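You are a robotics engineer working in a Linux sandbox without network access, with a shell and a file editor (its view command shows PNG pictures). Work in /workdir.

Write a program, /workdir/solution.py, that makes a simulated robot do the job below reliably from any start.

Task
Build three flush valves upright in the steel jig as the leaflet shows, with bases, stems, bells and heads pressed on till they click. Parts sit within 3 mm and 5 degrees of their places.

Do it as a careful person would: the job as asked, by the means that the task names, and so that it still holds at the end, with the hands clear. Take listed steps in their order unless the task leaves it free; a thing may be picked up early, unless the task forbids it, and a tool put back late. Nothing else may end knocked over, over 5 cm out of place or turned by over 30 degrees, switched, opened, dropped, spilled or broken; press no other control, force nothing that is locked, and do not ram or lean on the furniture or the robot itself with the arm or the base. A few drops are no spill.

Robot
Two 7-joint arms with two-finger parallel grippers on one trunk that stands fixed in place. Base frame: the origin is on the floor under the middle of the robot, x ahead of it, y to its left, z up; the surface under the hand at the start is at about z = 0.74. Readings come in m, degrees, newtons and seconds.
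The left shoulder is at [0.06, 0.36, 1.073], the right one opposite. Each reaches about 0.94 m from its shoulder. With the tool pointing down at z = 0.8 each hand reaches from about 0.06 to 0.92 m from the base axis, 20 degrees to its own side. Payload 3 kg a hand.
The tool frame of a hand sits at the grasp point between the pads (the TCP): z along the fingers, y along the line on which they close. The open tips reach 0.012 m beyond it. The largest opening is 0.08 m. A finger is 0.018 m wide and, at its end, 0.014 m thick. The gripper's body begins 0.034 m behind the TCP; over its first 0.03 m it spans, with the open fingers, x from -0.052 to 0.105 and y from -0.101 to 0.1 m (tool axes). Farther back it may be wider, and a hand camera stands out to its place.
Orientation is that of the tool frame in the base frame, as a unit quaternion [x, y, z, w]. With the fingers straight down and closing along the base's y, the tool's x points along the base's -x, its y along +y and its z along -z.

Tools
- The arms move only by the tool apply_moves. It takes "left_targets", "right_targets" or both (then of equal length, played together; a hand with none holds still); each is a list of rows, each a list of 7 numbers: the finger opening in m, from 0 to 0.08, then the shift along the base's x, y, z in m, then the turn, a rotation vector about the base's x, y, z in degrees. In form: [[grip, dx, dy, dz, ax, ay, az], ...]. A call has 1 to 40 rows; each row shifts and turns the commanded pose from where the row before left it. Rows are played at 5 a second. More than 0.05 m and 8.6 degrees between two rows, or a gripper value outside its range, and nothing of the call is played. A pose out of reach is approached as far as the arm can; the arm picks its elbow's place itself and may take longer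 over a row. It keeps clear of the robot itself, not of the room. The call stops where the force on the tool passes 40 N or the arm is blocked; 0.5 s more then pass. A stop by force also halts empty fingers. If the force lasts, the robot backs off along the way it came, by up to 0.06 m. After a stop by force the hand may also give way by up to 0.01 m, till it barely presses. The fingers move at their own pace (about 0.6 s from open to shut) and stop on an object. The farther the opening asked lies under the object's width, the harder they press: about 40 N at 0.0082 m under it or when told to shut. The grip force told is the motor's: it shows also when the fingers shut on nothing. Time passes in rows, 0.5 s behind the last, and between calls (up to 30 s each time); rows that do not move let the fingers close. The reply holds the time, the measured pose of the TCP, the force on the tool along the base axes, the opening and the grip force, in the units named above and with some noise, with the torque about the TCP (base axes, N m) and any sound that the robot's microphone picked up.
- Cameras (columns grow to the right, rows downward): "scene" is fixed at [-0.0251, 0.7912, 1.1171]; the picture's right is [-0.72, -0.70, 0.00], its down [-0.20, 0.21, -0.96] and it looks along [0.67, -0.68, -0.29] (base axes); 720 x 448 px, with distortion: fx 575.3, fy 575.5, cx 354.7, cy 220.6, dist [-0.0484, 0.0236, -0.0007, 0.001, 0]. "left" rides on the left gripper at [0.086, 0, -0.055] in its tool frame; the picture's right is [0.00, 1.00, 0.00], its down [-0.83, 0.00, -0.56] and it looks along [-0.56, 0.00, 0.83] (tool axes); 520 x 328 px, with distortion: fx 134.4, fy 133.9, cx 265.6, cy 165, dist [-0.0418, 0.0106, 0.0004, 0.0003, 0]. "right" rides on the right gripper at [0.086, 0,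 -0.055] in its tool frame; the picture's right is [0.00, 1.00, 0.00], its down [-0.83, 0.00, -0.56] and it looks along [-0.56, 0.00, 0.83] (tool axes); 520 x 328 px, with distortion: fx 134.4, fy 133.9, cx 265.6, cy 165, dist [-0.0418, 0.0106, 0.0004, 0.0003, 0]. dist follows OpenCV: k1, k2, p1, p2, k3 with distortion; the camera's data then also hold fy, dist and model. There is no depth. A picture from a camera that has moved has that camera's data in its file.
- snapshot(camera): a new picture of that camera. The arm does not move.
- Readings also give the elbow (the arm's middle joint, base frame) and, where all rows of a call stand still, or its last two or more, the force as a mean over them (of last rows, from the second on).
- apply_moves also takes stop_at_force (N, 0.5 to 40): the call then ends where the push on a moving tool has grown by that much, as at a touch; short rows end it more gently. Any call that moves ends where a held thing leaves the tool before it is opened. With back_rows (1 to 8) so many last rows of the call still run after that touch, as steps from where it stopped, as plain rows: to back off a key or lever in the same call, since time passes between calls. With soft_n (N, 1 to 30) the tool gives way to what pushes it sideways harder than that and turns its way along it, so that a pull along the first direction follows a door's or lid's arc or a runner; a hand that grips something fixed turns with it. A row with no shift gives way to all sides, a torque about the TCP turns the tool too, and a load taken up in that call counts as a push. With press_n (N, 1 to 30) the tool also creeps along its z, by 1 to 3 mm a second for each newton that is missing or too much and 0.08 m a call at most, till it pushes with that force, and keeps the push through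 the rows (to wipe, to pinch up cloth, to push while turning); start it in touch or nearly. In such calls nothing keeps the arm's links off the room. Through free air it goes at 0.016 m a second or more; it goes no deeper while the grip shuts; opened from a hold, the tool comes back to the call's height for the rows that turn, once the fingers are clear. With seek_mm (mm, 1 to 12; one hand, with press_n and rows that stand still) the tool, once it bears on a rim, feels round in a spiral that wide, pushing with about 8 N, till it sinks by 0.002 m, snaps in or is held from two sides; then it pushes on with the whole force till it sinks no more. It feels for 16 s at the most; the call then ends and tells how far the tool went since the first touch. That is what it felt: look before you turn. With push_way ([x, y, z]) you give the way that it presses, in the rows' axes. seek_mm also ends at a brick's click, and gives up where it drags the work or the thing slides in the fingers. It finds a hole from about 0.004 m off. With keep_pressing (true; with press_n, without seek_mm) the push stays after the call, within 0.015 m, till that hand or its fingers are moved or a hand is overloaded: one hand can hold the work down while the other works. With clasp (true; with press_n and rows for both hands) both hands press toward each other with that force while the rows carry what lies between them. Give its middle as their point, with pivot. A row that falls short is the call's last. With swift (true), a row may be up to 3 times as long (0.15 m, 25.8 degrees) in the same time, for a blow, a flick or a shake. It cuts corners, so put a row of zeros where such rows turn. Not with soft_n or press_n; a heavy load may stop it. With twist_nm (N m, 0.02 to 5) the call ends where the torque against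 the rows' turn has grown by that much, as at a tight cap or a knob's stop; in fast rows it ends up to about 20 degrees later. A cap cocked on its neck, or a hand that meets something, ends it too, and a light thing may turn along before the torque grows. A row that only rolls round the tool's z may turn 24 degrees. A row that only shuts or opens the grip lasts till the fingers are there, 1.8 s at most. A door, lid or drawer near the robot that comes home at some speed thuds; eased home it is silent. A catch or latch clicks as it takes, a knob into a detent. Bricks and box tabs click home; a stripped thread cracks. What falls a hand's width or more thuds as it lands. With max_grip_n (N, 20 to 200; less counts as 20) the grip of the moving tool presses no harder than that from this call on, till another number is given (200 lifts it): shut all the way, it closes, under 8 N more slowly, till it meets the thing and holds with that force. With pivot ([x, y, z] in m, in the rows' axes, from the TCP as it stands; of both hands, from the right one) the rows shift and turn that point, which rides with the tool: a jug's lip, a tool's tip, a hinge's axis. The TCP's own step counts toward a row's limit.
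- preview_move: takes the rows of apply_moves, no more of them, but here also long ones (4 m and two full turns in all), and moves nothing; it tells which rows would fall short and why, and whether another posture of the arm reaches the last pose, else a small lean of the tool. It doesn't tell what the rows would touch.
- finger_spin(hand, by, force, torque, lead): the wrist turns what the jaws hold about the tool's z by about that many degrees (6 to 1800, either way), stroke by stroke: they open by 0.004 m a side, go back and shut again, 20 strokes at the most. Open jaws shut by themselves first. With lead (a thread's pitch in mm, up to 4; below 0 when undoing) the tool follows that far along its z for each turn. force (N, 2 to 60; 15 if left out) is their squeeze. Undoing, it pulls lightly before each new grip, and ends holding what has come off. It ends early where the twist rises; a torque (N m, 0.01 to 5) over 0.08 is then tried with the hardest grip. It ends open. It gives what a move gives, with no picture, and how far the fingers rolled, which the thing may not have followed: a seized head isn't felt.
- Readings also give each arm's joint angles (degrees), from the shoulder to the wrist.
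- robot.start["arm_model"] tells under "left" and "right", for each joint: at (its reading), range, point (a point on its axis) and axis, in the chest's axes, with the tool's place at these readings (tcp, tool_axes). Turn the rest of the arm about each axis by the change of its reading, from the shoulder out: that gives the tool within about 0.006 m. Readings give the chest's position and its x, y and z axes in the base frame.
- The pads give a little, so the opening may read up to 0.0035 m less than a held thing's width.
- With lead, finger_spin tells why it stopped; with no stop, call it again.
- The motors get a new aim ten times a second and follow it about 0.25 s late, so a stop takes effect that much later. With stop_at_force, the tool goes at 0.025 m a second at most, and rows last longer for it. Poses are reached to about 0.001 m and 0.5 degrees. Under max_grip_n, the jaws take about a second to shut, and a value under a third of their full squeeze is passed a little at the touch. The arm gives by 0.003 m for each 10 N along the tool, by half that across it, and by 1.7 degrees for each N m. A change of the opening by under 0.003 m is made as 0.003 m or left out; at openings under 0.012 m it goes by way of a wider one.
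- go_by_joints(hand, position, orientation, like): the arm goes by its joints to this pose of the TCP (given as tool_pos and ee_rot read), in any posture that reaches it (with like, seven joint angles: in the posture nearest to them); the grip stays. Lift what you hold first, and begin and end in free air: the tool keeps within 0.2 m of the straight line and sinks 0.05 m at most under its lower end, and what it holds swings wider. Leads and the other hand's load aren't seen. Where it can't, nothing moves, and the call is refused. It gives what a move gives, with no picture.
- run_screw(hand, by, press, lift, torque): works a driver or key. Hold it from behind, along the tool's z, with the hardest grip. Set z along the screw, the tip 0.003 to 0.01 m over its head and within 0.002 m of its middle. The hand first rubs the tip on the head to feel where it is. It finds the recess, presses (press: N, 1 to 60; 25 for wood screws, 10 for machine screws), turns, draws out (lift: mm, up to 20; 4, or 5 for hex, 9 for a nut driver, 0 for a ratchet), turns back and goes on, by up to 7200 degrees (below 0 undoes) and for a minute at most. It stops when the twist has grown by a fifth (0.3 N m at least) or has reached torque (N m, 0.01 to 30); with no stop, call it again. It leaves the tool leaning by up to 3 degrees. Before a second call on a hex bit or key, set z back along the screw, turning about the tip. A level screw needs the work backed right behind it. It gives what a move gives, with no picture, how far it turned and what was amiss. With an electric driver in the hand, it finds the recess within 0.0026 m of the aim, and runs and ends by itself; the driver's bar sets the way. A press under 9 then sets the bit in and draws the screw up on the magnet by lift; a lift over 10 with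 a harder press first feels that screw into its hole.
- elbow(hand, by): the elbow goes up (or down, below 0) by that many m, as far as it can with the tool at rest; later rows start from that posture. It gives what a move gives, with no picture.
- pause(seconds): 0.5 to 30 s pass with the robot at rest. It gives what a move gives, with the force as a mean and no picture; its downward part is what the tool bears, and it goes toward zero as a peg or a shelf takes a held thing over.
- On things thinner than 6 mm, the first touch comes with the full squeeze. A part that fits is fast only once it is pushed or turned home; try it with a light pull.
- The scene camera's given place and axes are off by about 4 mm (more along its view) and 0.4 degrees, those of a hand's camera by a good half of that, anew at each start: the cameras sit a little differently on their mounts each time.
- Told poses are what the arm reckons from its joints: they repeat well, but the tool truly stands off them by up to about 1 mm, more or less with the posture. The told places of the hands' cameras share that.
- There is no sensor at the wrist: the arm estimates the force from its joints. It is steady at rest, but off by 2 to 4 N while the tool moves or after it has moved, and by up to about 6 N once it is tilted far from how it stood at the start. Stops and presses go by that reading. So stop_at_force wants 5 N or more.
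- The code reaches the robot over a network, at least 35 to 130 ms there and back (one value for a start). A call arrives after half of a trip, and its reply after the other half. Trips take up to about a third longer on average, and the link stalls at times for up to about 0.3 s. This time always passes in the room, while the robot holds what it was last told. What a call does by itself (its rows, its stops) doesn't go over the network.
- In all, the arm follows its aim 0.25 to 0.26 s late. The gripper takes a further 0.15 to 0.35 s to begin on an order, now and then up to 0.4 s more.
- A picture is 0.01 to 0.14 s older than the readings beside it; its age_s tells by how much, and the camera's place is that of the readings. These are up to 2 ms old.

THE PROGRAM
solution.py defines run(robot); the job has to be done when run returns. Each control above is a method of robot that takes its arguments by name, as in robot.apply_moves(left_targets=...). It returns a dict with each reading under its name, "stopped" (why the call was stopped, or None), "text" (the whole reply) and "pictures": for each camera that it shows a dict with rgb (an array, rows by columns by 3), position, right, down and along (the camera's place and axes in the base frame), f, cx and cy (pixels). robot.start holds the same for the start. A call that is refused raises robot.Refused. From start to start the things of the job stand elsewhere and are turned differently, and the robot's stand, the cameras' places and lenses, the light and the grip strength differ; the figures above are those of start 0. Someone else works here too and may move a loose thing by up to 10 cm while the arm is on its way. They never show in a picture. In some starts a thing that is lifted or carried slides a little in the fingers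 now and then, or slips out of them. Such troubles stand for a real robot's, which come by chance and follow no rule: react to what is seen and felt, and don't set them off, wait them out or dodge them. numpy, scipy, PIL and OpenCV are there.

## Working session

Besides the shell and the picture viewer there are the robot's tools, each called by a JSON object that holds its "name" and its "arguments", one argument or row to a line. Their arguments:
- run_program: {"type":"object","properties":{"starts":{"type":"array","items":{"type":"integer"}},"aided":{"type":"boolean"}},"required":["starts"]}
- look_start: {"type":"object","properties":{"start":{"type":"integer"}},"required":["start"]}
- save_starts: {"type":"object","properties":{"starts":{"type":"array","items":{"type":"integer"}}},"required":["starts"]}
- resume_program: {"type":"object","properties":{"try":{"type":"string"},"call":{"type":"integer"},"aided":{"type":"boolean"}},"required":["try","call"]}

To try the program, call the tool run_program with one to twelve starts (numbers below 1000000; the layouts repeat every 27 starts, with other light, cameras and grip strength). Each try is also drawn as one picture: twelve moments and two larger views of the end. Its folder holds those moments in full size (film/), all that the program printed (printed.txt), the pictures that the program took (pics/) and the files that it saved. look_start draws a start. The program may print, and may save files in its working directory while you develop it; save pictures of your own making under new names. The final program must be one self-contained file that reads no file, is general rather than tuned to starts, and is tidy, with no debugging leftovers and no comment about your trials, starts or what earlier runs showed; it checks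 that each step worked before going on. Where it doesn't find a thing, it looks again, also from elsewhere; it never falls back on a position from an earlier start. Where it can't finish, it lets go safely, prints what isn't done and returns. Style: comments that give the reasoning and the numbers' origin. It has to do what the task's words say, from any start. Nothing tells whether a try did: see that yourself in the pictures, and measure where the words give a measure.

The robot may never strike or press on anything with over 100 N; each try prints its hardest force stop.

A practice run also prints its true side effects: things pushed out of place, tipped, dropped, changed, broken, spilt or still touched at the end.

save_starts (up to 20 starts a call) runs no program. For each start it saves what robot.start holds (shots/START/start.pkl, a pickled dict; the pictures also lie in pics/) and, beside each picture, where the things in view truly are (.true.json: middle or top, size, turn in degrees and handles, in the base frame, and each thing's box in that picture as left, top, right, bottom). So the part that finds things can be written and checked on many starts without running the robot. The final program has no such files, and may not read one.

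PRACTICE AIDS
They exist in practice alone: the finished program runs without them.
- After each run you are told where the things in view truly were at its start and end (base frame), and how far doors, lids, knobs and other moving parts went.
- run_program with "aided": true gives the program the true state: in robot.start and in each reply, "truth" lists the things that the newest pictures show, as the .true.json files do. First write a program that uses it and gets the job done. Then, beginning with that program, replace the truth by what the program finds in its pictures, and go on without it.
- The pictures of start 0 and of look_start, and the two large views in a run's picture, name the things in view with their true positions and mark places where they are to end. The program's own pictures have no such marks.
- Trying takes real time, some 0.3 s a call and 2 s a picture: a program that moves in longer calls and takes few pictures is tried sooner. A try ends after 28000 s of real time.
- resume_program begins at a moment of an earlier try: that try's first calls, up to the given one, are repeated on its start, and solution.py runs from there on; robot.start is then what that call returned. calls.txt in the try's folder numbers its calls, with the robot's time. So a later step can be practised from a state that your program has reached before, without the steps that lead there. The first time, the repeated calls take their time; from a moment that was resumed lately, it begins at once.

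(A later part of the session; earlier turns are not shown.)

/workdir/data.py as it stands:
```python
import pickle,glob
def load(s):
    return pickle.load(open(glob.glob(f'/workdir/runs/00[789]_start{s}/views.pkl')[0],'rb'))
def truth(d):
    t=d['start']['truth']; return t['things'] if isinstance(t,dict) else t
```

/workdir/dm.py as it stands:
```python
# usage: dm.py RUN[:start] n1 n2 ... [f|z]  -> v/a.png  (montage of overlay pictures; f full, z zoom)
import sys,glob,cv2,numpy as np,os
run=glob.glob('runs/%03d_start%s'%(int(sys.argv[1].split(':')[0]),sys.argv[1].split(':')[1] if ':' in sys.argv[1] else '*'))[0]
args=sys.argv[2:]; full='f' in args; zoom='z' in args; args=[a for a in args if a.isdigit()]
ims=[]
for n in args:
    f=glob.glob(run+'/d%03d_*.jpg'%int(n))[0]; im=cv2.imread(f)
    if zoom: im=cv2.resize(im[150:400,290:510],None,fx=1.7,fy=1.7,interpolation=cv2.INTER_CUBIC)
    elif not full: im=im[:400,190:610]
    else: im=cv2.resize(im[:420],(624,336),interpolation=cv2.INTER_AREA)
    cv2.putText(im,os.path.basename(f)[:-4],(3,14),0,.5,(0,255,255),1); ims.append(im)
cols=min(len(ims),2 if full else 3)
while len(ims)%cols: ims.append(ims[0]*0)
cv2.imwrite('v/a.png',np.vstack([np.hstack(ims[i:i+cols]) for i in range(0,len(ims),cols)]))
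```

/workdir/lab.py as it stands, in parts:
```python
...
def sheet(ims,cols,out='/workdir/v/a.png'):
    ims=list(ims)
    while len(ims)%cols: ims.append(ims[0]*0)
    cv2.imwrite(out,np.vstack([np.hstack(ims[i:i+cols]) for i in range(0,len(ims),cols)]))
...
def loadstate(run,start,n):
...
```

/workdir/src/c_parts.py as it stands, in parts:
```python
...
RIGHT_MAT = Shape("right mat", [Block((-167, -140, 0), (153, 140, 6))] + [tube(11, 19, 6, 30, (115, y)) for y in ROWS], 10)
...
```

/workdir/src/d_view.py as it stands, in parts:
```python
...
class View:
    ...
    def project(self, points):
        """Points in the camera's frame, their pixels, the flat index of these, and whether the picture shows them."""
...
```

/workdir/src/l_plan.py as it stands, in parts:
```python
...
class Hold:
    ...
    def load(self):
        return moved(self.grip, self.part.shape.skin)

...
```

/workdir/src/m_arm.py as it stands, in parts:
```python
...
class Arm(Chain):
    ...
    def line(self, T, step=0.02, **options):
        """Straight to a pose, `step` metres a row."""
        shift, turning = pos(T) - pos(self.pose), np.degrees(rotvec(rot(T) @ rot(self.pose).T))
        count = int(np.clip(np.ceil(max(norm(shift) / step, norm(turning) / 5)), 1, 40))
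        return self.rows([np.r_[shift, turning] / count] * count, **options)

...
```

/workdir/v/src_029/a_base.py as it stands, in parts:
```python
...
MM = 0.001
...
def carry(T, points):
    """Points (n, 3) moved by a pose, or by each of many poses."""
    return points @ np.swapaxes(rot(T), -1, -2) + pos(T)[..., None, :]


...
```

```bash
cd /workdir && sed -n 145,176p runs/030_start131/log.txt | cut -c1-160; ls runs/030_start131 | head -30; sed -n 583,597p runs/030_start131/calls.txt | cut -c1-220; echo; sed -n 630,648p runs/030_start131/calls.txt | cut -c1-220; python dm.py 30:131 83 84 85 86 f
```

```text
723 HEARD apply  snap
723 press stem [ 1.5  0.1 -0.4] F [-1.4 -2.5  2.5] STOP
732 plan ----- bell right h93 p0 cost 0.3 ASIDE to [ 559.7 -179.9] [ 718.9 -263.1  805.6] call 543 real 839 s
743 seen #71 bell sup 0.72 0.72/89 [-0.4 -0.   0.   0.  -0.  -0. ] err[-0.5 -0.1  0.7]/0 
746 seen #72 bell sup 0.73 0.69/91 [-0.5  0.1  0.   0.  -0.  -0. ] err[-0.6  0.   0.7]/0 
748 seen #73 bell sup 0.75 0.71/93 [-0.5  0.1  0.1  0.  -0.  -0. ] err[-0.6  0.   0.8]/0 
756 grip gap 66.0 42.0 [-0.3 -0.7  0.7  0.3  0.2  0.4] [-0.1 -0.1 -1.1]
760 held #74 bell sup 0.59/87 [ 0.   0.3 -0.1 -0.1  0.   0. ] err[-0.1  0.2  0.8]/0  
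764 held #75 bell sup 0.55/87 [-0.2  0.8 -0.3 -0.1 -0.2 -0. ] err[-1.3 -0.3  0.5]/0 L  
768 touch bell [ 0.4 -0.2  1.1] F [-0.2 -0.2  0.1] STOP
772 placed #76 bell sup 0.67/109 [0.3 0.2 0.1 0.  0.  0. ] err[-0.5  0.3  0.4]/0
772 plan ----- bell right h93 p0 cost 0.4 ASIDE to [ 559.7 -569.9] [ 718.9 -360.1  805.7] call 575 real 877 s
779 seen #77 bell sup 0.74 0.73/90 [-0.3  0.3  0.   0.  -0.  -0. ] err[-0.4  0.2  0.8]/0 
781 seen #78 bell sup 0.76 0.71/89 [-0.2  0.4  0.   0.  -0.  -0. ] err[-0.4  0.2  0.8]/0 
784 seen #79 bell sup 0.76 0.70/93 [-0.3  0.4  0.1  0.  -0.  -0. ] err[-0.5  0.3  0.8]/0 
791 grip gap 66.8 41.2 [-0.3 -0.5  0.3  0.3 -0.1  0.1] [ 0.5  0.3 -0.9]
794 STOPPED apply_moves stopped in row 1 (right hand): the held thing left the tool; the commanded pose is now the measured one
794 trouble TROUBLE the bell slipped out of the fingers call 593 [ 718.2 -360.3  872.6]
821 furniture right mat sup 0.64/948 [-0.6 -0.1 -0. ]
821 check bell sup 0.82/586 moved 3.4 
821 found #80 bell sup 0.82/457 [ 718.5 -360.5  805.4] tilt 0 err[-0.5 -0.5  0.4]/0
821 plan ----- bell right h93 p0 cost 0.4 ASIDE to [ 559.7 -569.9] [ 718.5 -360.5  805.4] call 615 real 921 s
831 seen #81 bell sup 0.73 0.73/90 [-0.4  0.6  0.   0.   0.   0. ] err[-1.   0.1  0.5]/0 
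833 seen #82 bell sup 0.76 0.71/90 [-0.5  0.6  0.1  0.   0.   0. ] err[-1.   0.2  0.5]/0 
836 seen #83 bell sup 0.76 0.69/93 [-0.5  0.6  0.1  0.   0.   0. ] err[-1.   0.2  0.6]/0 
844 grip gap 66.8 41.8 [ 0.7  0.6  0.4  0.3  0.1 -0.1] [-0.4  0.1  0.4]
847 held #84 bell sup 0.61/88 [-0.4  0.2 -0.4 -0.1 -0.1 -0. ] err[0.  0.3 0.9]/0  
851 held #85 bell sup 0.62/88 [ 0.1  0.3 -0.1 -0.1  0.1  0. ] err[-0.2  0.   0.5]/0  
856 touch bell [0.7 0.5 0.5] F [ 1.   0.3 -0.5] STOP
861 placed #86 bell sup 0.17/105 [-0.1 -0.2 -0.   0.   0.   0. ] err[  2.5  -4.9 -60.7]/1
861 trouble TROUBLE the bell is not where it was put call 646 [ 560.2 -569.6  894. ]
888 check bell sup 0.52/591 moved 3.1 
calls.txt
d001_seen.jpg
d002_seen.jpg
d003_held.jpg
d004_held.jpg
d005_held.jpg
d006_inspect.jpg
d007_seen.jpg
d008_seen.jpg
d009_held.jpg
d010_held.jpg
d011_held.jpg
d012_inspect.jpg
d013_seen.jpg
d014_seen.jpg
d015_held.jpg
d016_held.jpg
d017_held.jpg
d018_inspect.jpg
d019_seen.jpg
d020_seen.jpg
d021_seen.jpg
d022_held.jpg
d023_held.jpg
d024_held.jpg
d025_seen.jpg
d026_seen.jpg
d027_held.jpg
d028_held.jpg
d029_held.jpg
583 782.9 s apply_moves
584 784.0 s pause
585 784.1 s snapshot
586 787.0 s apply_moves
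587 787.8 s apply_moves
588 788.5 s apply_moves
589 789.4 s apply_moves
590 790.8 s apply_moves
591 791.8 s apply_moves
592 792.8 s apply_moves
593 794.0 s apply_moves
594 795.4 s apply_moves
595 797.2 s apply_moves
596 799.0 s apply_moves
597 802.6 s go_by_joints

630 843.1 s apply_moves
631 844.1 s apply_moves
632 845.1 s apply_moves
633 846.1 s apply_moves
634 847.3 s pause
635 847.4 s snapshot
636 849.3 s go_by_joints
637 850.7 s go_by_joints
638 851.9 s pause
639 852.0 s snapshot
640 853.0 s apply_moves
641 854.2 s apply_moves
642 856.9 s apply_moves
643 858.3 s apply_moves
644 859.9 s apply_moves
645 861.3 s pause
646 861.4 s snapshot
647 862.6 s apply_moves
648 864.4 s apply_moves
```

View /workdir/v/a.png

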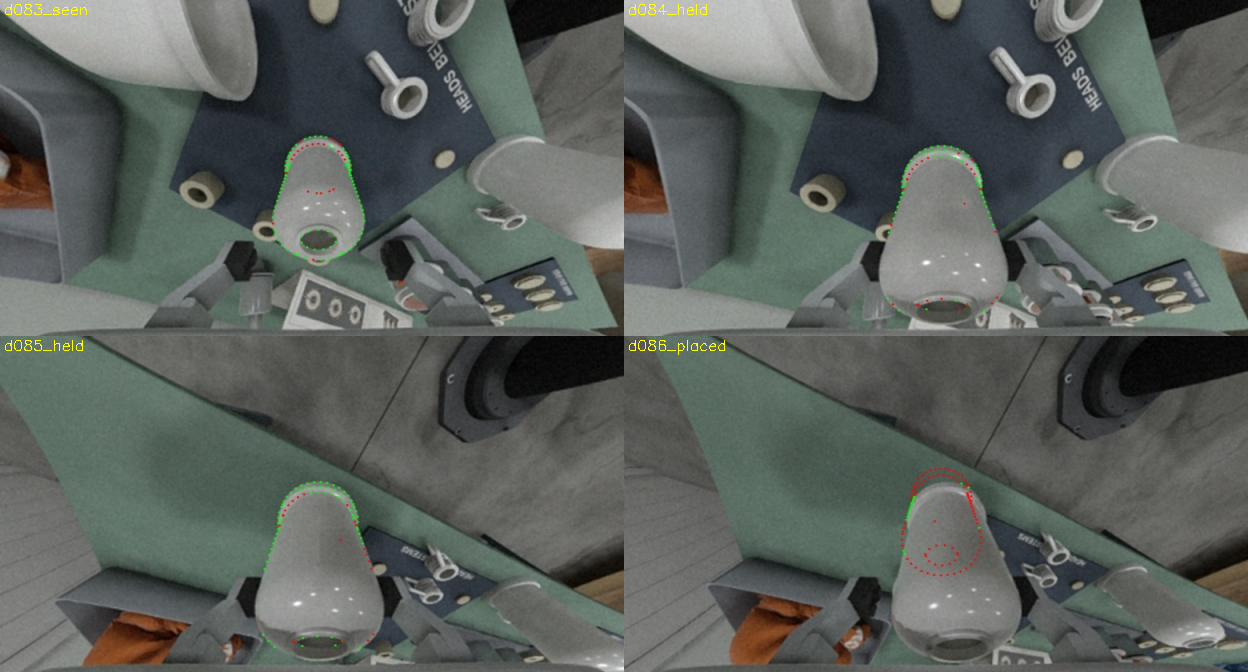

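```bash
cd /workdir && grep -n "head" runs/030_start108/log.txt | cut -c1-165 | head -60; grep -c "bell .* h9[34] p-\?0" runs/0{26,27,28,29,30}_*/log.txt | grep -v ":0"
```

```text
33:297 check head sup 0.62/564 moved 3.4 err[0.2 0.5 3.7]/0
210:1037 plan ----- head left h16 p0 cost 0.6  [ 396.2 -266.8  758.6] call 748 real 1131 s
211:1050 seen #97 head sup 0.63 0.63/99 [-0.2  0.2  0.  -0.  -0.  -0.3] err[-0.  -0.6  0.6]/11 
212:1053 seen #98 head sup 0.67 0.64/100 [-0.3  0.2  0.  -0.1 -0.  -0.3] err[-0.1 -0.5  0.6]/11 
213:1056 seen #99 head sup 0.68 0.60/95 [-0.6  0.4  0.1 -0.1 -0.  -0.4] err[-0.3 -0.3  0.7]/11 
215:1066 held #100 head sup 0.57/63 [-0.4 -0.  -0.7  0.   0.1  0.1] err[-0.9  0.5  0.9]/11  
216:1071 held #101 head sup 0.45/57 [ 0.  -0.1 -0.  -0.  -0.   0.6] err[-0.1 -0.8  1.3]/0  
217:1075 held #102 head sup 0.37/56 [ 0.1 -0.  -0.1 -0.  -0.   0.4] err[ 0.4 -0.5  1.6]/1 0.37@2 0.37@2 0.37@2 
219:1079 above head [-0.   0.8 33.7] F [ 0.3 -0.2  0.7] 
220:1082 touch head [ 0.4  0.4 10.8] F [ 0.1  0.  -0.6] STOP
222:1087 press head [0.9 0.5 1.9] F [ 1.  -1.4  0.3] STOP
223:1090 plan ----- head right h16 p0 cost 1.1  [ 459.5 -466.7  761.2] call 787 real 1206 s
224:1099 seen #103 head sup 0.74 0.74/110 [-0.2 -0.6 -0.  -0.   0.   0.2] err[ 0.4 -1.2  1.2]/0 
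225:1101 seen #104 head sup 0.75 0.71/106 [-0.2 -0.5  0.  -0.1  0.1  0.1] err[ 0.4 -1.1  1.2]/0 
227:1112 held #105 head sup 0.72/75 [ 1.3  0.5 -1.1 -0.   1.9  0.2] err[ 1.  -1.8  2.5]/0 L *0.63@2 
228:1118 held #106 head sup 0.58/74 [-0.2 -0.  -0.4 -0.   0.1 -0.3]  0.61@2 0.61@2 0.61@2 
229:1122 held #107 head sup 0.64/74 [-0.   0.  -0.1 -0.  -0.1 -0. ]   
231:1124 above head [ 0.1  0.2 34. ] F [ 1.6 -0.2  0.8] 
232:1127 touch head [ 0.2  0.6 12. ] F [ 1.9 -0.4  0.4] STOP
234:1132 press head [0.6 1.1 2.3] F [ 2.3 -0.7  2.7] STOP
235:1135 plan ----- head right h17 p0 cost 0.7  [ 440.2 -127.8  755.2] call 819 real 1277 s
236:1143 seen #108 head sup 0.07 0.07/111 [ 0.   0.  -0.   0.   0.   0.4] err[-49.8  21.3   1.2]/0 0.09@2 0.14@15 0.15@15
237:1143 trouble TROUBLE the head is not where it was call 824 [ 424.3 -127.8  892.1]
239:1175 found #109 head sup 0.81/560 [ 490.5 -149.3  755.2] tilt 0 err[ 0.5 -0.3  1.2]/0
240:1175 plan ----- head left h17 p-39 cost 3.2  [ 490.5 -149.3  755.2] call 848 real 1309 s
241:1193 seen #110 head sup 0.80 0.80/95 [-1.  -0.3 -0.   0.1 -0.1  0.1] err[-0.5 -0.6  1.2]/0 
242:1195 seen #111 head sup 0.83 0.77/95 [-1.  -0.2 -0.   0.2 -0.2  0.2] err[-0.6 -0.6  1.2]/0 
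243:1198 seen #112 head sup 0.82 0.77/102 [-1.2 -0.4  0.   0.  -0.1  0.1] err[-0.8 -0.7  1.2]/0 
244:1202 trouble TROUBLE the fingers met something on the way to the head call 864 [ 470.9 -155.1  761.4]
247:1245 plan ----- head left h16 p-39 cost 5.3  [ 489.2 -149.7  755.2] call 890 real 1354 s
248:1260 seen #113 head sup 0.79 0.79/95 [-0.   0.2 -0.   0.1 -0.   0.1] err[-0.8 -0.5  1.2]/0 
249:1262 seen #114 head sup 0.82 0.77/95 [-0.1  0.2 -0.   0.2 -0.   0.2] err[-0.8 -0.5  1.3]/0 
250:1265 seen #115 head sup 0.83 0.81/102 [-0.1  0.1  0.   0.1  0.   0.1] err[-0.9 -0.6  1.3]/0 
251:1270 trouble TROUBLE the fingers met something on the way to the head call 906 [ 469.8 -154.2  761.9]
254:1311 plan ----- head left h16 p-39 cost 7.2  [ 489.1 -149.6  755.3] call 932 real 1401 s
255:1327 seen #116 head sup 0.80 0.80/94 [ 0.   0.1 -0.   0.1 -0.   0. ] err[-0.9 -0.5  1.3]/0 
256:1330 seen #117 head sup 0.81 0.75/95 [-0.   0.2 -0.   0.2 -0.  -0. ] err[-0.9 -0.5  1.3]/0 0.86@2 0.86@2 0.86@2
257:1332 seen #118 head sup 0.81 0.77/102 [-0.2  0.   0.1  0.   0.1 -0.1] err[-1.  -0.6  1.3]/0 0.82@2 0.82@2
258:1336 trouble TROUBLE the fingers met something on the way to the head call 949 [ 470.6 -154.5  761.6]
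261:1380 plan ----- head left h17 p-39 cost 9.2  [ 489.  -149.6  755.3] call 975 real 1450 s
262:1396 seen #119 head sup 0.79 0.79/95 [ 0.1 -0.  -0.   0.1 -0.   0.1] err[-0.9 -0.6  1.3]/0 
263:1399 seen #120 head sup 0.81 0.75/95 [ 0.1  0.1 -0.   0.2 -0.   0.1] err[-0.9 -0.6  1.3]/0 
264:1401 seen #121 head sup 0.81 0.77/102 [ 0.1 -0.1  0.  -0.   0.   0. ] err[-0.9 -0.7  1.4]/0 
265:1406 trouble TROUBLE the fingers met something on the way to the head call 992 [ 471.7 -153.5  761.8]
268:1446 plan ----- head left h17 p0 cost 1.6  [ 489.1 -149.7  755.4] call 1018 real 1495 s
269:1463 seen #122 head sup 0.68 0.68/100 [ 0.4  0.6  0.  -0.1  0.  -0.2] err[-0.5 -0.2  1.4]/0 
270:1467 seen #123 head sup 0.74 0.70/91 [ 0.7  0.7  0.1 -0.1  0.  -0.1] err[-0.2 -0.1  1.4]/0 
272:1478 held #124 head sup 0.54/58 [-0.3 -0.  -0.5 -0.   0.   0. ] err[0.2 1.  1.5]/0  
273:1484 held #125 head sup 0.48/57 [-0.2 -0.1 -0.4 -0.   0.1  0.5] err[0.4 0.2 1.5]/0  
274:1487 held #126 head sup 0.53/54 [ 0.  -0.  -0.  -0.   0.1  0.4] err[-0.4 -0.1  1.9]/1  
276:1491 above head [ 0.   0.1 33.8] F [ 0.6 -0.7 -1.3] 
277:1495 touch head [-0.2 -0.3 11. ] F [ 1.2 -1.7 -0.4] STOP
279:1500 press head [-0.3 -0.   1.4] F [-0.4  0.8  1.2] STOP
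280:1512 head #127 sup 0.55/175 [-0.1  0.   0.  -0.   0.   1. ] err[ 0.3 -0.2  0.5]/0 
281:1522 head #128 sup 0.50/182 [-0.4 -0.  -0.   0.  -0.  -0.9]  
282:1537 head #129 sup 0.69/173 [-0.1 -0.1 -0.   0.   0.   0.7] err[ 0.3 -0.4  0.5]/1 
runs/027_start23/log.txt:2
runs/030_start131/log.txt:3grep: runs/028_*/log.txt: No such file or directory
```

```bash
cd /workdir && python dm.py 30:108 110 111 112 115 f; cat lab.py | head -70
```

```text
import glob,time,pickle,sys
for f in sorted(glob.glob('/workdir/src/*.py')): exec(compile(open(f).read(),f,'exec'))
import data
np.set_printoptions(precision=4,suppress=True,linewidth=200)
def loadviews(s):
    d=data.load(s); M={'left':Mount(2.5,.3),'right':Mount(2.5,.3),'scene':Mount(5,.45)}
    V=[View(c,M[c['hand']],.08) for c in d['views']]
    for v,c in zip(V,d['views']): v.hand=c['hand']
    sc=View(d['start']['pictures']['scene'],M['scene']); sc.hand='scene'
    return d,M,V,sc
def draw(view,things,k=2,crop=None,others=None):
    im=cv2.resize(view.rgb[:,:,::-1],None,fx=k,fy=k,interpolation=cv2.INTER_CUBIC)
    for t in things:
        for v,p,tg in visible_edges(t,[view],things if others is None else others):
            P=carry(t.pose,p);o,s,*_=view.measure(P,tg@rot(t.pose).T,2*MM)
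            for u,oo,ss in zip(view.project(P)[1],o,s):
                c=(0,255,0) if abs(oo)<.7 and ss>1.2 else (0,0,255)
                cv2.circle(im,tuple(np.round(((u+.5)*k-.5)*16).astype(int)),int(8*k/2),c,-1,cv2.LINE_AA,4)
    if crop is not None:
        u=(view.project(crop[0][None])[1][0]*k).astype(int);w=crop[1]
        im=cv2.copyMakeBorder(im,w,w,w,w,cv2.BORDER_CONSTANT);u=np.clip(u,0,[im.shape[1]-2*w,im.shape[0]-2*w]);im=im[u[1]:u[1]+2*w,u[0]:u[0]+2*w]
    return im
def sheet(ims,cols,out='/workdir/v/a.png'):
    ims=list(ims)
    while len(ims)%cols: ims.append(ims[0]*0)
    cv2.imwrite(out,np.vstack([np.hstack(ims[i:i+cols]) for i in range(0,len(ims),cols)]))
def alltruth(d):
    out=[]
    for t in [d['start']['truth']]+[c['truth'] for c in d['views']]:
        t=t['things'] if isinstance(t,dict) else t
        for x in t:
            if not any(x['name']==y['name'] and norm(np.subtract(x['centre'],y['centre']))<.008 for y in out): out.append(x)
    return out
def furnish(d,M,V):
    for h in('left','right'):
        st=d['start']; v0=View(st['pictures'][h],M[h],.08); T=pose(st[h+'_tool_pos'],Rotation.from_quat(st[h+'_ee_rot']).as_matrix())
        M[h].doubt=Mount(1.5,.2).doubt; M[h].align([v for v in V if v.hand==h],carry(inv(v0.told)@T,PADS))
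    jig=find_furniture(JIG,d['J'],.02,[0],[V[3],V[14],V[25],V[26]])
    fit([jig],V[14:21]+V[25:],doubt=STANDING,mounts=[M['left'],M['right']],reaches=(6,4,3,2,2));J=pos(jig.pose)
    R,L=V[:16],V[21:27];K=[jig]
    for sh,at,vs in((LEFT_MAT,(-.016,.32,0),L[:4]),(RIGHT_MAT,(-.018,-.32,0),[V[i] for i in(1,4,11,12)]),(LEAFLET,(.165,0,0),[V[i] for i in(3,7,10,13,23,25)]),(TRAY,(.222,-.66,0),[V[i] for i in(5,6,8,9,10,11)])):
        K.append(find_furniture(sh,J+at,.04,[-4,0,4],vs,K))
    return J,K,R,L
SHAPES={k.name:k for k in (*KINDS,JIG,LEFT_MAT,RIGHT_MAT,LEAFLET,TRAY)}
def loadworld(s,M=None):
    w=pickle.load(open(f'/workdir/v/w{s}.pkl','rb'))
    if M:
        for k in M: M[k].error=w['err'][k]
    return w['J'],[Thing(SHAPES[n],T) for n,T in w['things']]
def topmap(K,extra=(),k=330,label=''):
    im=np.full((int(.86*k),int(.92*k),3),40,np.uint8); J=pos(K[0].pose)
    px=lambda p:np.c_[(J[1]+.2-p[:,1])*k,(J[0]+.52-p[:,0])*k].astype(np.int32)
    for t in sorted(K,key=lambda t:(isinstance(t.shape,Kind),t.middle[2])):
        col={'stem':(0,200,255),'bell':(255,255,255),'head':(255,100,255)}.get(t.shape.name,(110,110,110))
        if t.shape is STEM and t.pose[2,2]>.3: col=(0,0,255)
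        if t.shape is BELL and t.pose[2,2]>.8: col=(255,200,100)
        pts=np.concatenate([e[0][None] for p in t.shape.pieces for e in p.edges(.003)]+[np.linspace([0,0,0],[0,0,t.shape.high[2]],60)])
        for u in px(carry(t.pose,pts)): cv2.circle(im,tuple(u),0,col)
    a=np.radians(np.arange(-90,90)); 
    for r in (.8,.89): cv2.polylines(im,[px(np.c_[.06+r*np.cos(a),-.36+r*np.sin(a)])],False,(0,120,0))
    for p,c in extra:
        for u in px(p): cv2.circle(im,tuple(u),0,c)
    cv2.putText(im,label,(2,14),0,.5,(0,255,0)); return im
# ---- loader for the run pickles
SHAPES.update(robot=BODY,cloth=CLOTH)
def _view(v,mounts):
    key=v['error'].tobytes()
    if key not in mounts:
        m=Mount(1.5,.2); m.error=m.expected=v['error']; m.bench=[v['bench']]; mounts[key]=m
    w=View.__new__(View); w.mount=mounts[key]; w.told,w.focal,w.centre,w.dist=v['told'],v['focal'],v['centre'],v['dist']
```

View /workdir/v/a.png

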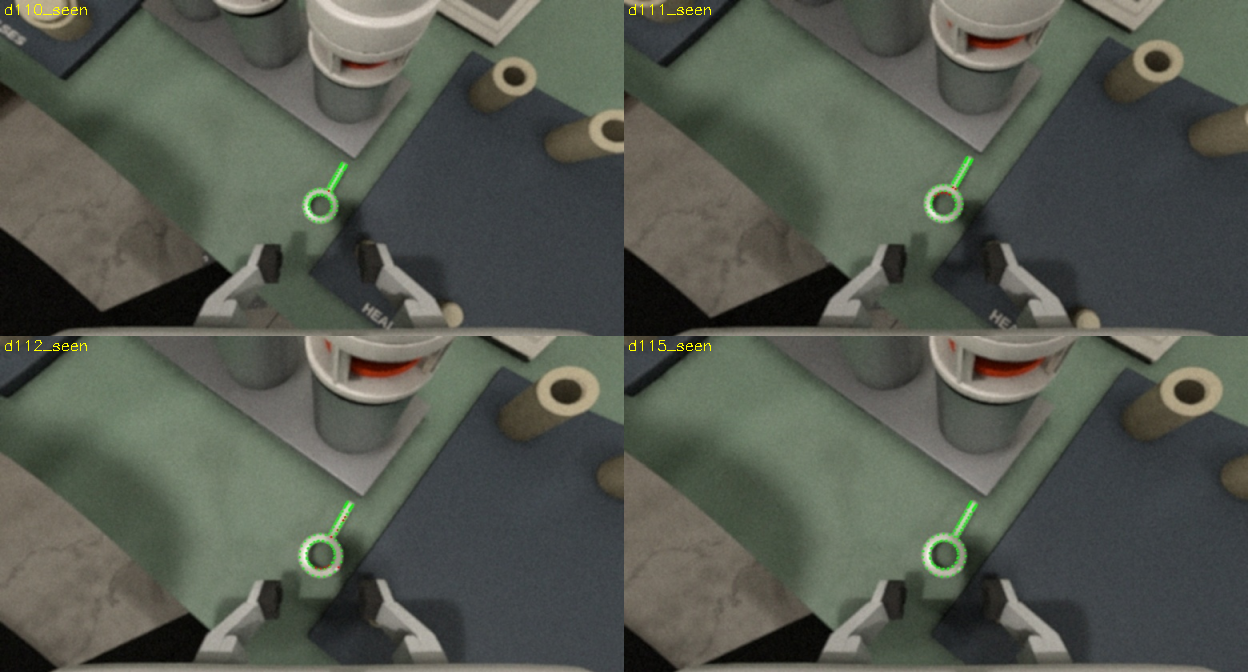

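```bash
cd /workdir && export OMP_NUM_THREADS=1 OPENBLAS_NUM_THREADS=1 && sed -n 70,120p lab.py && ls runs/030_start108/s*.pkl | tail -3 && python - <<'E'
import pickle
s=pickle.load(open('/workdir/runs/030_start108/s109.pkl','rb'))
print(len(s['views']),[n for n,T in s['world']])
E
```

```text
    w=View.__new__(View); w.mount=mounts[key]; w.told,w.focal,w.centre,w.dist=v['told'],v['focal'],v['centre'],v['dist']
    w.rgb=cv2.imdecode(v['png'],1); w.open=np.unpackbits(v['open'])[:w.rgb.shape[0]*w.rgb.shape[1]].reshape(w.rgb.shape[:2])
    w.hue=np.log(cv2.GaussianBlur(w.rgb.astype(np.float32),(0,0),.8)+4)@np.float32([.95,-.63,-.32]); return w
def loadstate(run,start,n):
    f='/workdir/runs/%03d_start%d/'%(run,start)+(n if isinstance(n,str) else 's%03d.pkl'%n)
    d=pickle.load(open(f,'rb')); mounts={}
    s=SimpleNamespace(**d); TH=lambda l:[Thing(SHAPES[n],T) for n,T in l]
    s.world,s.things=TH(d['world']),TH(d['things']); s.views=[_view(v,mounts) for v in d['views']]
    s.loose=[t for t in s.world if any(n==t.shape.name and np.allclose(T,t.pose) for n,T in d['loose'])]
    if s.things:
        p=s.things[0]; s.known=[t for t in s.world if not(t.shape is p.shape and norm(t.middle-p.middle)<.02)]
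        s.holder=next((a for a in s.arms.values() if a['held']),None)
        if s.holder: s.known.append(Thing(hand_shape(s.holder['gap']),s.holder['pose']))
    return s
def terr(s,t):
    c=[x for x in s.truth if t.shape.name in x['name']]
    if not c: return np.full(3,np.nan)
    x=min(c,key=lambda x:norm(t.middle-x['centre'])); return (t.middle-x['centre'])*1e3 if norm(t.middle-x['centre'])<.1 else np.full(3,np.nan)
class FakeRobot:
    class Refused(Exception): pass
    def __init__(s,start): s.start=pickle.load(open('/workdir/shots/%d/start.pkl'%start,'rb'))
def loadbench(s,start):
    b=Bench(FakeRobot(start)); b.world.things=s.world; b.loose=s.loose; b.jig=next(t for t in s.world if t.shape is JIG); b.world.wall=b.jig.pose[0,3]+.46
    for a in b.arms:
        d=s.arms[a.side]; a.q,a.pose,a.gap=d['q'],d['pose'],d['gap']
        if d['held']: a.held=SimpleNamespace(shape=SHAPES[d['held'][0]],pose=d['held'][1],width=a.gap,opening=.08)
        a.body=np.vstack([a.links(a.q[None])[0],moved(a.pose,a.load())])
    return b
def note(*a): pass
runs/030_start108/s127.pkl
runs/030_start108/s128.pkl
runs/030_start108/s129.pkl
6 ['robot', 'jig', 'left mat', 'right mat', 'leaflet', 'tray', 'cloth', 'washer', 'washer', 'washer', 'base', 'base', 'base', 'seal', 'seal', 'seal', 'stem', 'stem', 'stem', 'bell', 'bell', 'bell', 'head', 'head']
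```

```bash
cd /workdir && cat src/b_shape.py src/d_view.py
```

```text
# ---------------------------------------------------------------- shapes

class Turned:
    """A piece turned about an upright axis. Its profile lists radius, height, ... in mm, counter-clockwise."""

    CELL, RIM = 0.5 * MM, 0.05

    def __init__(self, profile, at=(0, 0)):
        self.corners = np.reshape(profile, (-1, 2)) * MM
        self.at = np.array([*at, 0]) * MM
        (_, foot), (radius, top) = self.corners.min(0), self.corners.max(0)
        self.low, self.high = self.at + [-radius, -radius, foot], self.at + [radius, radius, top]
        self.origin = np.array([0, foot - self.RIM])
        self.size = np.array([radius + self.RIM, top - foot + 2 * self.RIM])
        wall = np.zeros(np.round(self.size / self.CELL).astype(int)[::-1] + 1, np.uint8)
        cv2.fillPoly(wall, [np.round((self.corners - self.origin) / self.CELL).astype(np.int32)], 1)
        filled = np.maximum.accumulate(wall[:, ::-1], 1)[:, ::-1]
        self.tables = [((ndimage.distance_transform_edt(1 - m) - ndimage.distance_transform_edt(m) + m) * self.CELL)
                       .astype(np.float32) for m in (wall, filled)]

    def distance(self, p, solid):
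        r, h = np.hypot(p[..., 0] - self.at[0], p[..., 1] - self.at[1]), p[..., 2] - self.origin[1]
        r0, h0 = np.minimum(r, self.size[0]), np.clip(h, 0, self.size[1])
        return self.tables[solid][(h0 / self.CELL + 0.5).astype(int), (r0 / self.CELL + 0.5).astype(int)] + np.hypot(r - r0, h - h0)

    def sides(self):
        """Start, run and outward normal of each side of the profile."""
        run = np.roll(self.corners, -1, 0) - self.corners
        return self.corners, run, unit(run[:, ::-1] * [1, -1])

    def edges(self, step):
        """Points on the rings, each with its tangent and the two faces that meet there (normal times width)."""
        corners, run, normals = self.sides()
        normals = normals * norm(run)[:, None]
        for (r, h), n1, n2 in zip(corners, np.roll(normals, 1, 0), normals):
            if r > 0:
                for a in np.linspace(0, 2 * np.pi, max(8, int(2 * np.pi * r / step)), endpoint=False):
                    e = np.array([np.cos(a), np.sin(a), 0])
                    yield self.at + r * e + h * Z, np.cross(Z, e), n1[0] * e + n1[1] * Z, n2[0] * e + n2[1] * Z

    def flanks(self, step):
        """Circles whose outline lies wherever the line of sight grazes them: middle, axis, radius, normal of the profile."""
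        for start, run, n in zip(*self.sides()):
            count = int(norm(run) / step + 0.6) * (n[0] > 0.2)
            for r, h in start + np.outer(np.arange(count) + 0.5, run) / max(count, 1):
                yield (*(self.at + h * Z), *Z, r, *n)


class Rod:
    """A round bar between two points, in mm."""

    def __init__(self, start, end, radius):
        self.start, self.run, self.radius = np.multiply(start, MM), np.subtract(end, start) * MM, radius * MM
        self.low, self.high = np.minimum(start, end) * MM - self.radius, np.maximum(start, end) * MM + self.radius

    def distance(self, p, solid):
        along = np.clip((p - self.start) @ self.run / dot(self.run, self.run), 0, 1)
        return norm(p - self.start - along[..., None] * self.run) - self.radius

    def edges(self, step):
        return ()

    def flanks(self, step):
        for along in np.linspace(0, 1, int(norm(self.run) / step) + 3)[1:-1]:
            yield (*(self.start + along * self.run), *unit(self.run), self.radius, 1, 0)


class Block:
    """A box given by two corners in mm, leaning about its y axis if asked."""

    def __init__(self, low, high, lean=0, at=(0, 0, 0)):
        self.half = np.subtract(high, low) * MM / 2
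        self.pose = pose(np.array(at) * MM, turn(Y, lean)) @ pose(np.add(high, low) * MM / 2)
        self.corners = carry(self.pose, self.half * list(itertools.product((-1, 1), repeat=3)))
        self.low, self.high = self.corners.min(0), self.corners.max(0)

    def distance(self, p, solid):
        d = np.abs((p - pos(self.pose)) @ rot(self.pose)) - self.half
        return norm(np.maximum(d, 0)) + np.minimum(d.max(-1), 0)

    def edges(self, step):
        for i, s1, s2 in itertools.product(range(3), (-1, 1), (-1, 1)):
            t, n1, n2 = np.roll(rot(self.pose).T, -i, 0) * [[1], [s1], [s2]]
            a, b, c = np.roll(self.half, -i)
            count = int(2 * a / step + 0.3)
            for k in range(count):
                yield pos(self.pose) + t * a * ((2 * k + 1) / count - 1) + n1 * b + n2 * c, t, n1 * 2 * c, n2 * 2 * b

    def flanks(self, step):
        return ()


class Shape:
    """A rigid form made of pieces. `step` is the spacing of the points at which its edges are looked for."""

    def __init__(self, name, pieces, step):
        self.name, self.pieces = name, pieces
        self.low, self.high = np.min([p.low for p in pieces], 0), np.max([p.high for p in pieces], 0)
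        self.middle, self.radius = (self.low + self.high) / 2, norm(self.high - self.low) / 2
        self.round = all(isinstance(p, Turned) and not p.at.any() for p in pieces)
        self.edges = np.array([e for p in pieces for e in p.edges(step * MM)])
        self.edges = self.edges[self.distance(self.edges[:, 0]) > -MM]
        self.flanks = np.reshape([(*f, side) for p in pieces for f in p.flanks(step * MM) for side in (-1, 1)], (-1, 10))
        self.dots = self.outline(Y[None], 1)[0][0]          # points all over its surface

    def distance(self, p, solid=False):
        return np.min([piece.distance(p, solid) for piece in self.pieces], 0)

    def outline(self, eyes, focal, thin=1):
        """The edges seen from each eye: points, tangents, outward normals, and which of them show.

        A crease counts only where both its faces are over 2.5 pixels wide; else it blurs into the next edge."""
        point, tangent, n1, n2 = np.swapaxes(self.edges[::thin], 0, 1)
        sight = eyes[:, None] - point
        wide1, wide2 = (dot(sight, n) / dot(sight, sight) * np.reshape(focal, (-1, 1)) for n in (n1, n2))
        n1, n2 = unit(n1), unit(n2)
        faces = (wide1 * wide2 < 0) | ((np.minimum(wide1, wide2) > 2.5) & (dot(n1, n2) < 0.75))

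        middle, up, r, nr, nh, side = np.split(self.flanks[::thin], [3, 6, 7, 8, 9], 1)
        height = dot(eyes[:, None] - middle, up)[..., None]
        out = eyes[:, None] - middle - height * up
        graze = (r - nh * height / nr) / np.maximum(norm(out), 1e-6)[..., None]
        e = graze * unit(out) + side * np.sqrt(np.maximum(1 - graze ** 2, 0)) * np.cross(up, unit(out))
        flank = middle + r * e, nr * up - nh * e, nr * e + nh * up
        joined = [np.concatenate([np.broadcast_to(a, sight.shape), b], 1) for a, b in zip((point, tangent, unit(n1 + n2)), flank)]
        return *joined, np.concatenate([faces, np.abs(graze[..., 0]) < 1], 1)


class Thing:
    """A shape at a pose."""

    def __init__(self, shape, T):
        self.shape, self.pose, self.support = shape, T, 0.0

    @property
    def middle(self):
        return carry(self.pose, self.shape.middle[None])[0]

    def local(self, points):
        return (points - pos(self.pose)) @ rot(self.pose)

    def distance(self, points, reach=0.05, solid=True):
        """Distance from the thing, its hollows counted as solid; beyond `reach` just that from its bounding box."""
        p = self.local(points)
        outside = np.maximum(np.abs(p - self.shape.middle) - (self.shape.high - self.shape.middle), 0)
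        d = np.sqrt(dot(outside, outside))
        near = d < reach
        d[near] = self.shape.distance(p[near], solid)
        return d

    def hides(self, points, eye):
        """Whether the thing stands between each point and the eye, found by marching along the lines of sight."""
        p = self.local(points)
        way = self.local(eye) - p
        with np.errstate(divide="ignore", invalid="ignore"):
            a, b = (self.shape.low - p) / way, (self.shape.high - p) / way
        t, end = np.maximum(np.minimum(a, b).max(-1), 0), np.minimum(np.maximum(a, b).min(-1), 1)
        hidden, length, live = np.zeros(len(p), bool), norm(way), np.arange(len(p))
        for stride in 1.5 * MM * 1.12 ** np.arange(30):
            live = live[(t[live] < end[live]) & ~hidden[live]]
            if not len(live):
                break
            d = self.shape.distance(p[live] + t[live, None] * way[live])
            hidden[live] = d <= 0
            t[live] += np.maximum(d, stride) / length[live]
        return hidden
# ---------------------------------------------------------------- pictures

class Mount:
    """What is learnt about one camera: how it really sits, and which hue the bench has in its pictures."""

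    def __init__(self, mm, degrees):
        self.doubt = doubt_of((mm, mm, 2 * mm), [degrees] * 3)
        self.expected = self.error = np.zeros(6)
        self.bench = []

    def loosened(self):
        """A copy that may shift by what one arm's reckoning differs from the other's."""
        other = copy.copy(self)
        other.expected, other.doubt = self.error, doubt_of([1.5] * 3, [0.1] * 3)
        return other

    def align(self, views, pads):
        """The dark pads stand still in all pictures of an open hand. How far they show from where they should,
        at `pads` in the camera's frame, tells how the camera sits to the fingers."""
        grey, pixels = np.median([view.rgb.mean(2) for view in views], 0), views[0].lens(pads)
        found = pixels.copy()
        for u, _ in itertools.product(found, range(3)):
            column, row = np.round(u).astype(int) - [19, 22]
            window = grey[row:row + 45, column:column + 39]
            dark, light = np.percentile(window, [10, 60])
            weight = np.clip((light - window) / (light - dark) * 2.5 - 0.75, 0, 1)
            blobs = ndimage.label(weight > 0)[0]
            weight *= blobs == np.argmax(np.bincount(blobs.ravel(), weight.ravel()))
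            u[:] = np.add(ndimage.center_of_mass(weight)[::-1], [column, row])
        J = np.column_stack([(views[0].lens(carry(inv(twist(d)), pads)) - pixels).ravel() for d in np.eye(6) * 1e-4]) / 1e-4
        self.doubt = self.doubt + J.T @ J / 0.25 ** 2           # a blob's middle is good to a quarter of a pixel
        self.expected = self.error = np.linalg.solve(self.doubt, J.T @ (found - pixels).ravel() / 0.25 ** 2)


class View:
    """One picture, with the place it was taken from. `gap` is the finger opening, for a camera on a hand."""

    def __init__(self, picture, mount, gap=None):
        self.mount = mount
        axes = np.array([picture[k] for k in ("right", "down", "along")]).T
        self.told = pose(picture["position"], Rotation.from_matrix(axes).as_matrix())
        self.focal = np.array([picture["f"], picture.get("fy", picture["f"])])
        self.centre = np.array([picture["cx"], picture["cy"]])
        self.dist = picture.get("dist", np.zeros(5))
        self.rgb = np.asarray(picture["rgb"])
        self.open = np.zeros(self.rgb.shape[:2], np.uint8)
        self.open[3:-3, 3:-3] = 1
        if gap is not None:
            self.blank_hand(gap)
        # This mix of the colours ignores shade, is the same for the green bench and the blue mats, and 0.12 higher for grey.
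        self.hue = np.log(cv2.GaussianBlur(self.rgb.astype(np.float32), (0, 0), 0.8) + 4) @ np.float32([0.95, -0.63, -0.32])
        green = (self.rgb[::4, ::4] @ [-1.0, 2.0, -1.0])[self.open[::4, ::4] > 0]
        mount.bench.append(np.median(self.hue[::4, ::4][self.open[::4, ::4] > 0][green >= np.percentile(green, 92)]))

    def blank_hand(self, gap):
        """Leave out the palm, which fills the picture's lower edge, and the fingers."""
        self.open[int(self.centre[1] + 0.72 * self.focal[1]):] = 0
        for block in fingers(gap):
            hull = cv2.convexHull(self.lens(carry(inv(CAMERA), block.corners)).astype(np.int32))
            cv2.fillConvexPoly(self.open, hull, 0)
            cv2.polylines(self.open, [hull], True, 0, 9)

    @property
    def pose(self):
        return self.told @ twist(self.mount.error)

    @property
    def eye(self):
        return pos(self.pose)

    def lens(self, q):
        """Pixels of points given in the camera's frame."""
        depth = np.maximum(q[..., 2], 1e-3)
        x, y = q[..., 0] / depth, q[..., 1] / depth
        k1, k2, p1, p2, k3 = self.dist
        r = np.minimum(x * x + y * y, 6)
        g = 1 + r * (k1 + r * (k2 + r * k3))
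        return np.stack([x * g + 2 * p1 * x * y + p2 * (r + 2 * x * x), y * g + 2 * p2 * x * y + p1 * (r + 2 * y * y)], -1) * self.focal + self.centre

    def project(self, points):
        """Points in the camera's frame, their pixels, the flat index of these, and whether the picture shows them."""
        T = self.pose
        q = (points - pos(T)) @ rot(T)
        pixels = self.lens(q)
        rows, columns = self.open.shape
        index = (np.clip(pixels[..., 1], 0, rows - 1) + 0.5).astype(int) * columns + (np.clip(pixels[..., 0], 0, columns - 1) + 0.5).astype(int)
        return q, pixels, index, (q[..., 2] > 0.02) & (self.open.ravel()[index] > 0)

    def across(self, q, pixels, tangents):
        """The direction in the picture that crosses each edge."""
        t = unit(self.lens(q + 1e-4 * tangents @ rot(self.pose)) - pixels)
        return np.stack([-t[..., 1], t[..., 0]], -1)

    def edges(self):
        """Edge strength at twice the resolution, as a vector of twice the edge's angle, and third the grain there.

        Projected on an expected direction, such vectors give zero on average for clutter and noise. They are taken
        in linear light, in which the lens has blurred the edges; else dark things would seem thinner than they are."""
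        light = ((self.rgb.astype(np.float32) + 4) / 100) ** 2.2
        light = cv2.GaussianBlur(cv2.resize(light, None, fx=2, fy=2, interpolation=cv2.INTER_CUBIC), (0, 0), 0.9)
        gx, gy = cv2.Sobel(light, -1, 1, 0), cv2.Sobel(light, -1, 0, 1)
        vectors = cv2.GaussianBlur(np.dstack([(gx * gx - gy * gy).sum(2), 2 * (gx * gy).sum(2)]), (0, 0), 0.7)
        size, level = np.sqrt(np.hypot(vectors[..., 0], vectors[..., 1])) + 1e-9, np.maximum(light.mean(2), 0.005) ** 0.77
        return np.dstack([vectors / size[..., None], level * (2 * np.percentile((size / level)[::4, ::4], 30) + 0.1)])

    def rough_edges(self):
        """The same, with all clear edges alike and smeared over a few pixels, for searching."""
        level = self.edges[..., :2] / (3 * self.edges[..., 2] + norm(self.edges[..., :2]))[..., None]
        return cv2.GaussianBlur(cv2.resize(level, None, fx=0.5, fy=0.5, interpolation=cv2.INTER_AREA), (0, 0), 1.5).reshape(-1, 2)

    def inland(self):
        """For each pixel, how far it is from the nearest one that shows bare bench or mat."""
        bare = cv2.medianBlur(((self.hue < np.median(self.mount.bench) + 0.055) & (self.open > 0)).astype(np.uint8), 3)
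        _, labels, stats, _ = cv2.connectedComponentsWithStats(bare)
        bare[stats[labels, cv2.CC_STAT_AREA] < 300] = 0             # glimpses through a bore or a loop
        return cv2.distanceTransform(1 - bare, cv2.DIST_L2, 5).ravel()

    def room(self, points):
        """Radius of the largest ball at each point that would cover no bare bench; infinite where the point isn't shown."""
        q, _, index, shown = self.project(points)
        return np.where(shown, self.inland[index] * q[..., 2] / self.focal[0], np.inf)

    def measure(self, points, tangents, reach):
        """For each model edge: how many pixels off the picture has it, how strong it is, and how a shift would move it."""
        q, pixels, _, shown = self.project(points)
        n = self.across(q, pixels, tangents)
        scale = self.focal[0] / np.maximum(q[:, 2], 0.02)
        width = np.clip(reach * scale, 1.5, 9)
        steps = np.linspace(-1, 1, 19)
        taps = (2 * (pixels[:, None] + (width[:, None] * steps)[..., None] * n[:, None]) + 0.5).astype(np.float32)
        found = cv2.remap(self.edges, taps, None, cv2.INTER_CUBIC)
        response, grain = dot(found[..., :2], doubled(n)[:, None]), np.maximum(found[:, 1:-1, 2], 1e-3)
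        before, here, after = response[:, :-2], response[:, 1:-1], response[:, 2:]
        peaks = np.where((here >= before) & (here > after), np.maximum(here, 0) / grain, 0)
        i, k = np.arange(len(q)), np.argmax(peaks / (peaks + 4) * np.exp(-steps[1:-1] ** 2), 1)
        a, b, c = before[i, k], here[i, k], after[i, k]
        offset = width * (steps[k + 1] + (a - c) / np.minimum(a - 2 * b + c, -1e-9) / 18 * (peaks[i, k] > 0))
        slope = scale[:, None] * np.column_stack([n, -dot(n, q[:, :2]) * scale / self.focal[0]])
        return offset, peaks[i, k] * shown, slope, q, width


def doubled(n):
    return np.stack([n[..., 0] ** 2 - n[..., 1] ** 2, 2 * n[..., 0] * n[..., 1]], -1)


CAMERA = pose([0.086, 0, -0.055], frame([-0.56, 0, 0.83], Y))       # in the tool's frame, from the task
PADS = np.array([[4.5, -42.6, -1], [4.5, 43, -1]]) * MM             # the middles of what it sees of the wide open pads


def fingers(gap):
    """Pad, shank and root of both fingers, as boxes in the tool's frame."""
    g = gap / 2 / MM
    spans = [(9, g, g + 14, -10, 12), (10, g + 4, g + 23, -21, -10), (11, g + 2, g + 27, -37, -21)]
    return [Block((-x, min(s * a, s * b), z0), (x, max(s * a, s * b), z1)) for x, a, b, z0, z1 in spans for s in (-1, 1)]


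def hand_shape(gap):
    """The gripper, as far as it can hide things from the other arm's camera."""
    return Shape("hand", fingers(gap) + [Block((-25, -100, -113), (25, 100, -37))], 50)
```

```bash
cd /workdir && export OMP_NUM_THREADS=1 OPENBLAS_NUM_THREADS=1 && cat > t34.py <<'E'
from lab import *
s=loadstate(30,108,109)
mat=next(t for t in s.world if t.shape is RIGHT_MAT)
ims=[]
g=np.arange(-180,170,.5)
X_,Y_=np.meshgrid(g,np.arange(-150,150,.5))
for h in (6,18):
  for v in s.views[:3]+s.views[4:5]:
    P=carry(mat.pose,np.c_[X_.ravel(),Y_.ravel(),0*X_.ravel()+h]*MM)
    u=v.project(P)[1].reshape(*X_.shape,2).astype(np.float32)
    im=cv2.remap(v.rgb[:,:,::-1],u,None,cv2.INTER_CUBIC)
    for x in range(-150,170,50): cv2.line(im,(int((x+180)*2),0),(int((x+180)*2),12),(0,255,255)); cv2.putText(im,str(x),(int((x+180)*2),24),0,.45,(0,255,255))
    for y in (-97,0,97): cv2.line(im,(0,int((y+150)*2)),(20,int((y+150)*2)),(0,255,255))
    ims.append(im)
sheet(ims[:4],2)
E
python t34.py
```

```text
(no output)
```

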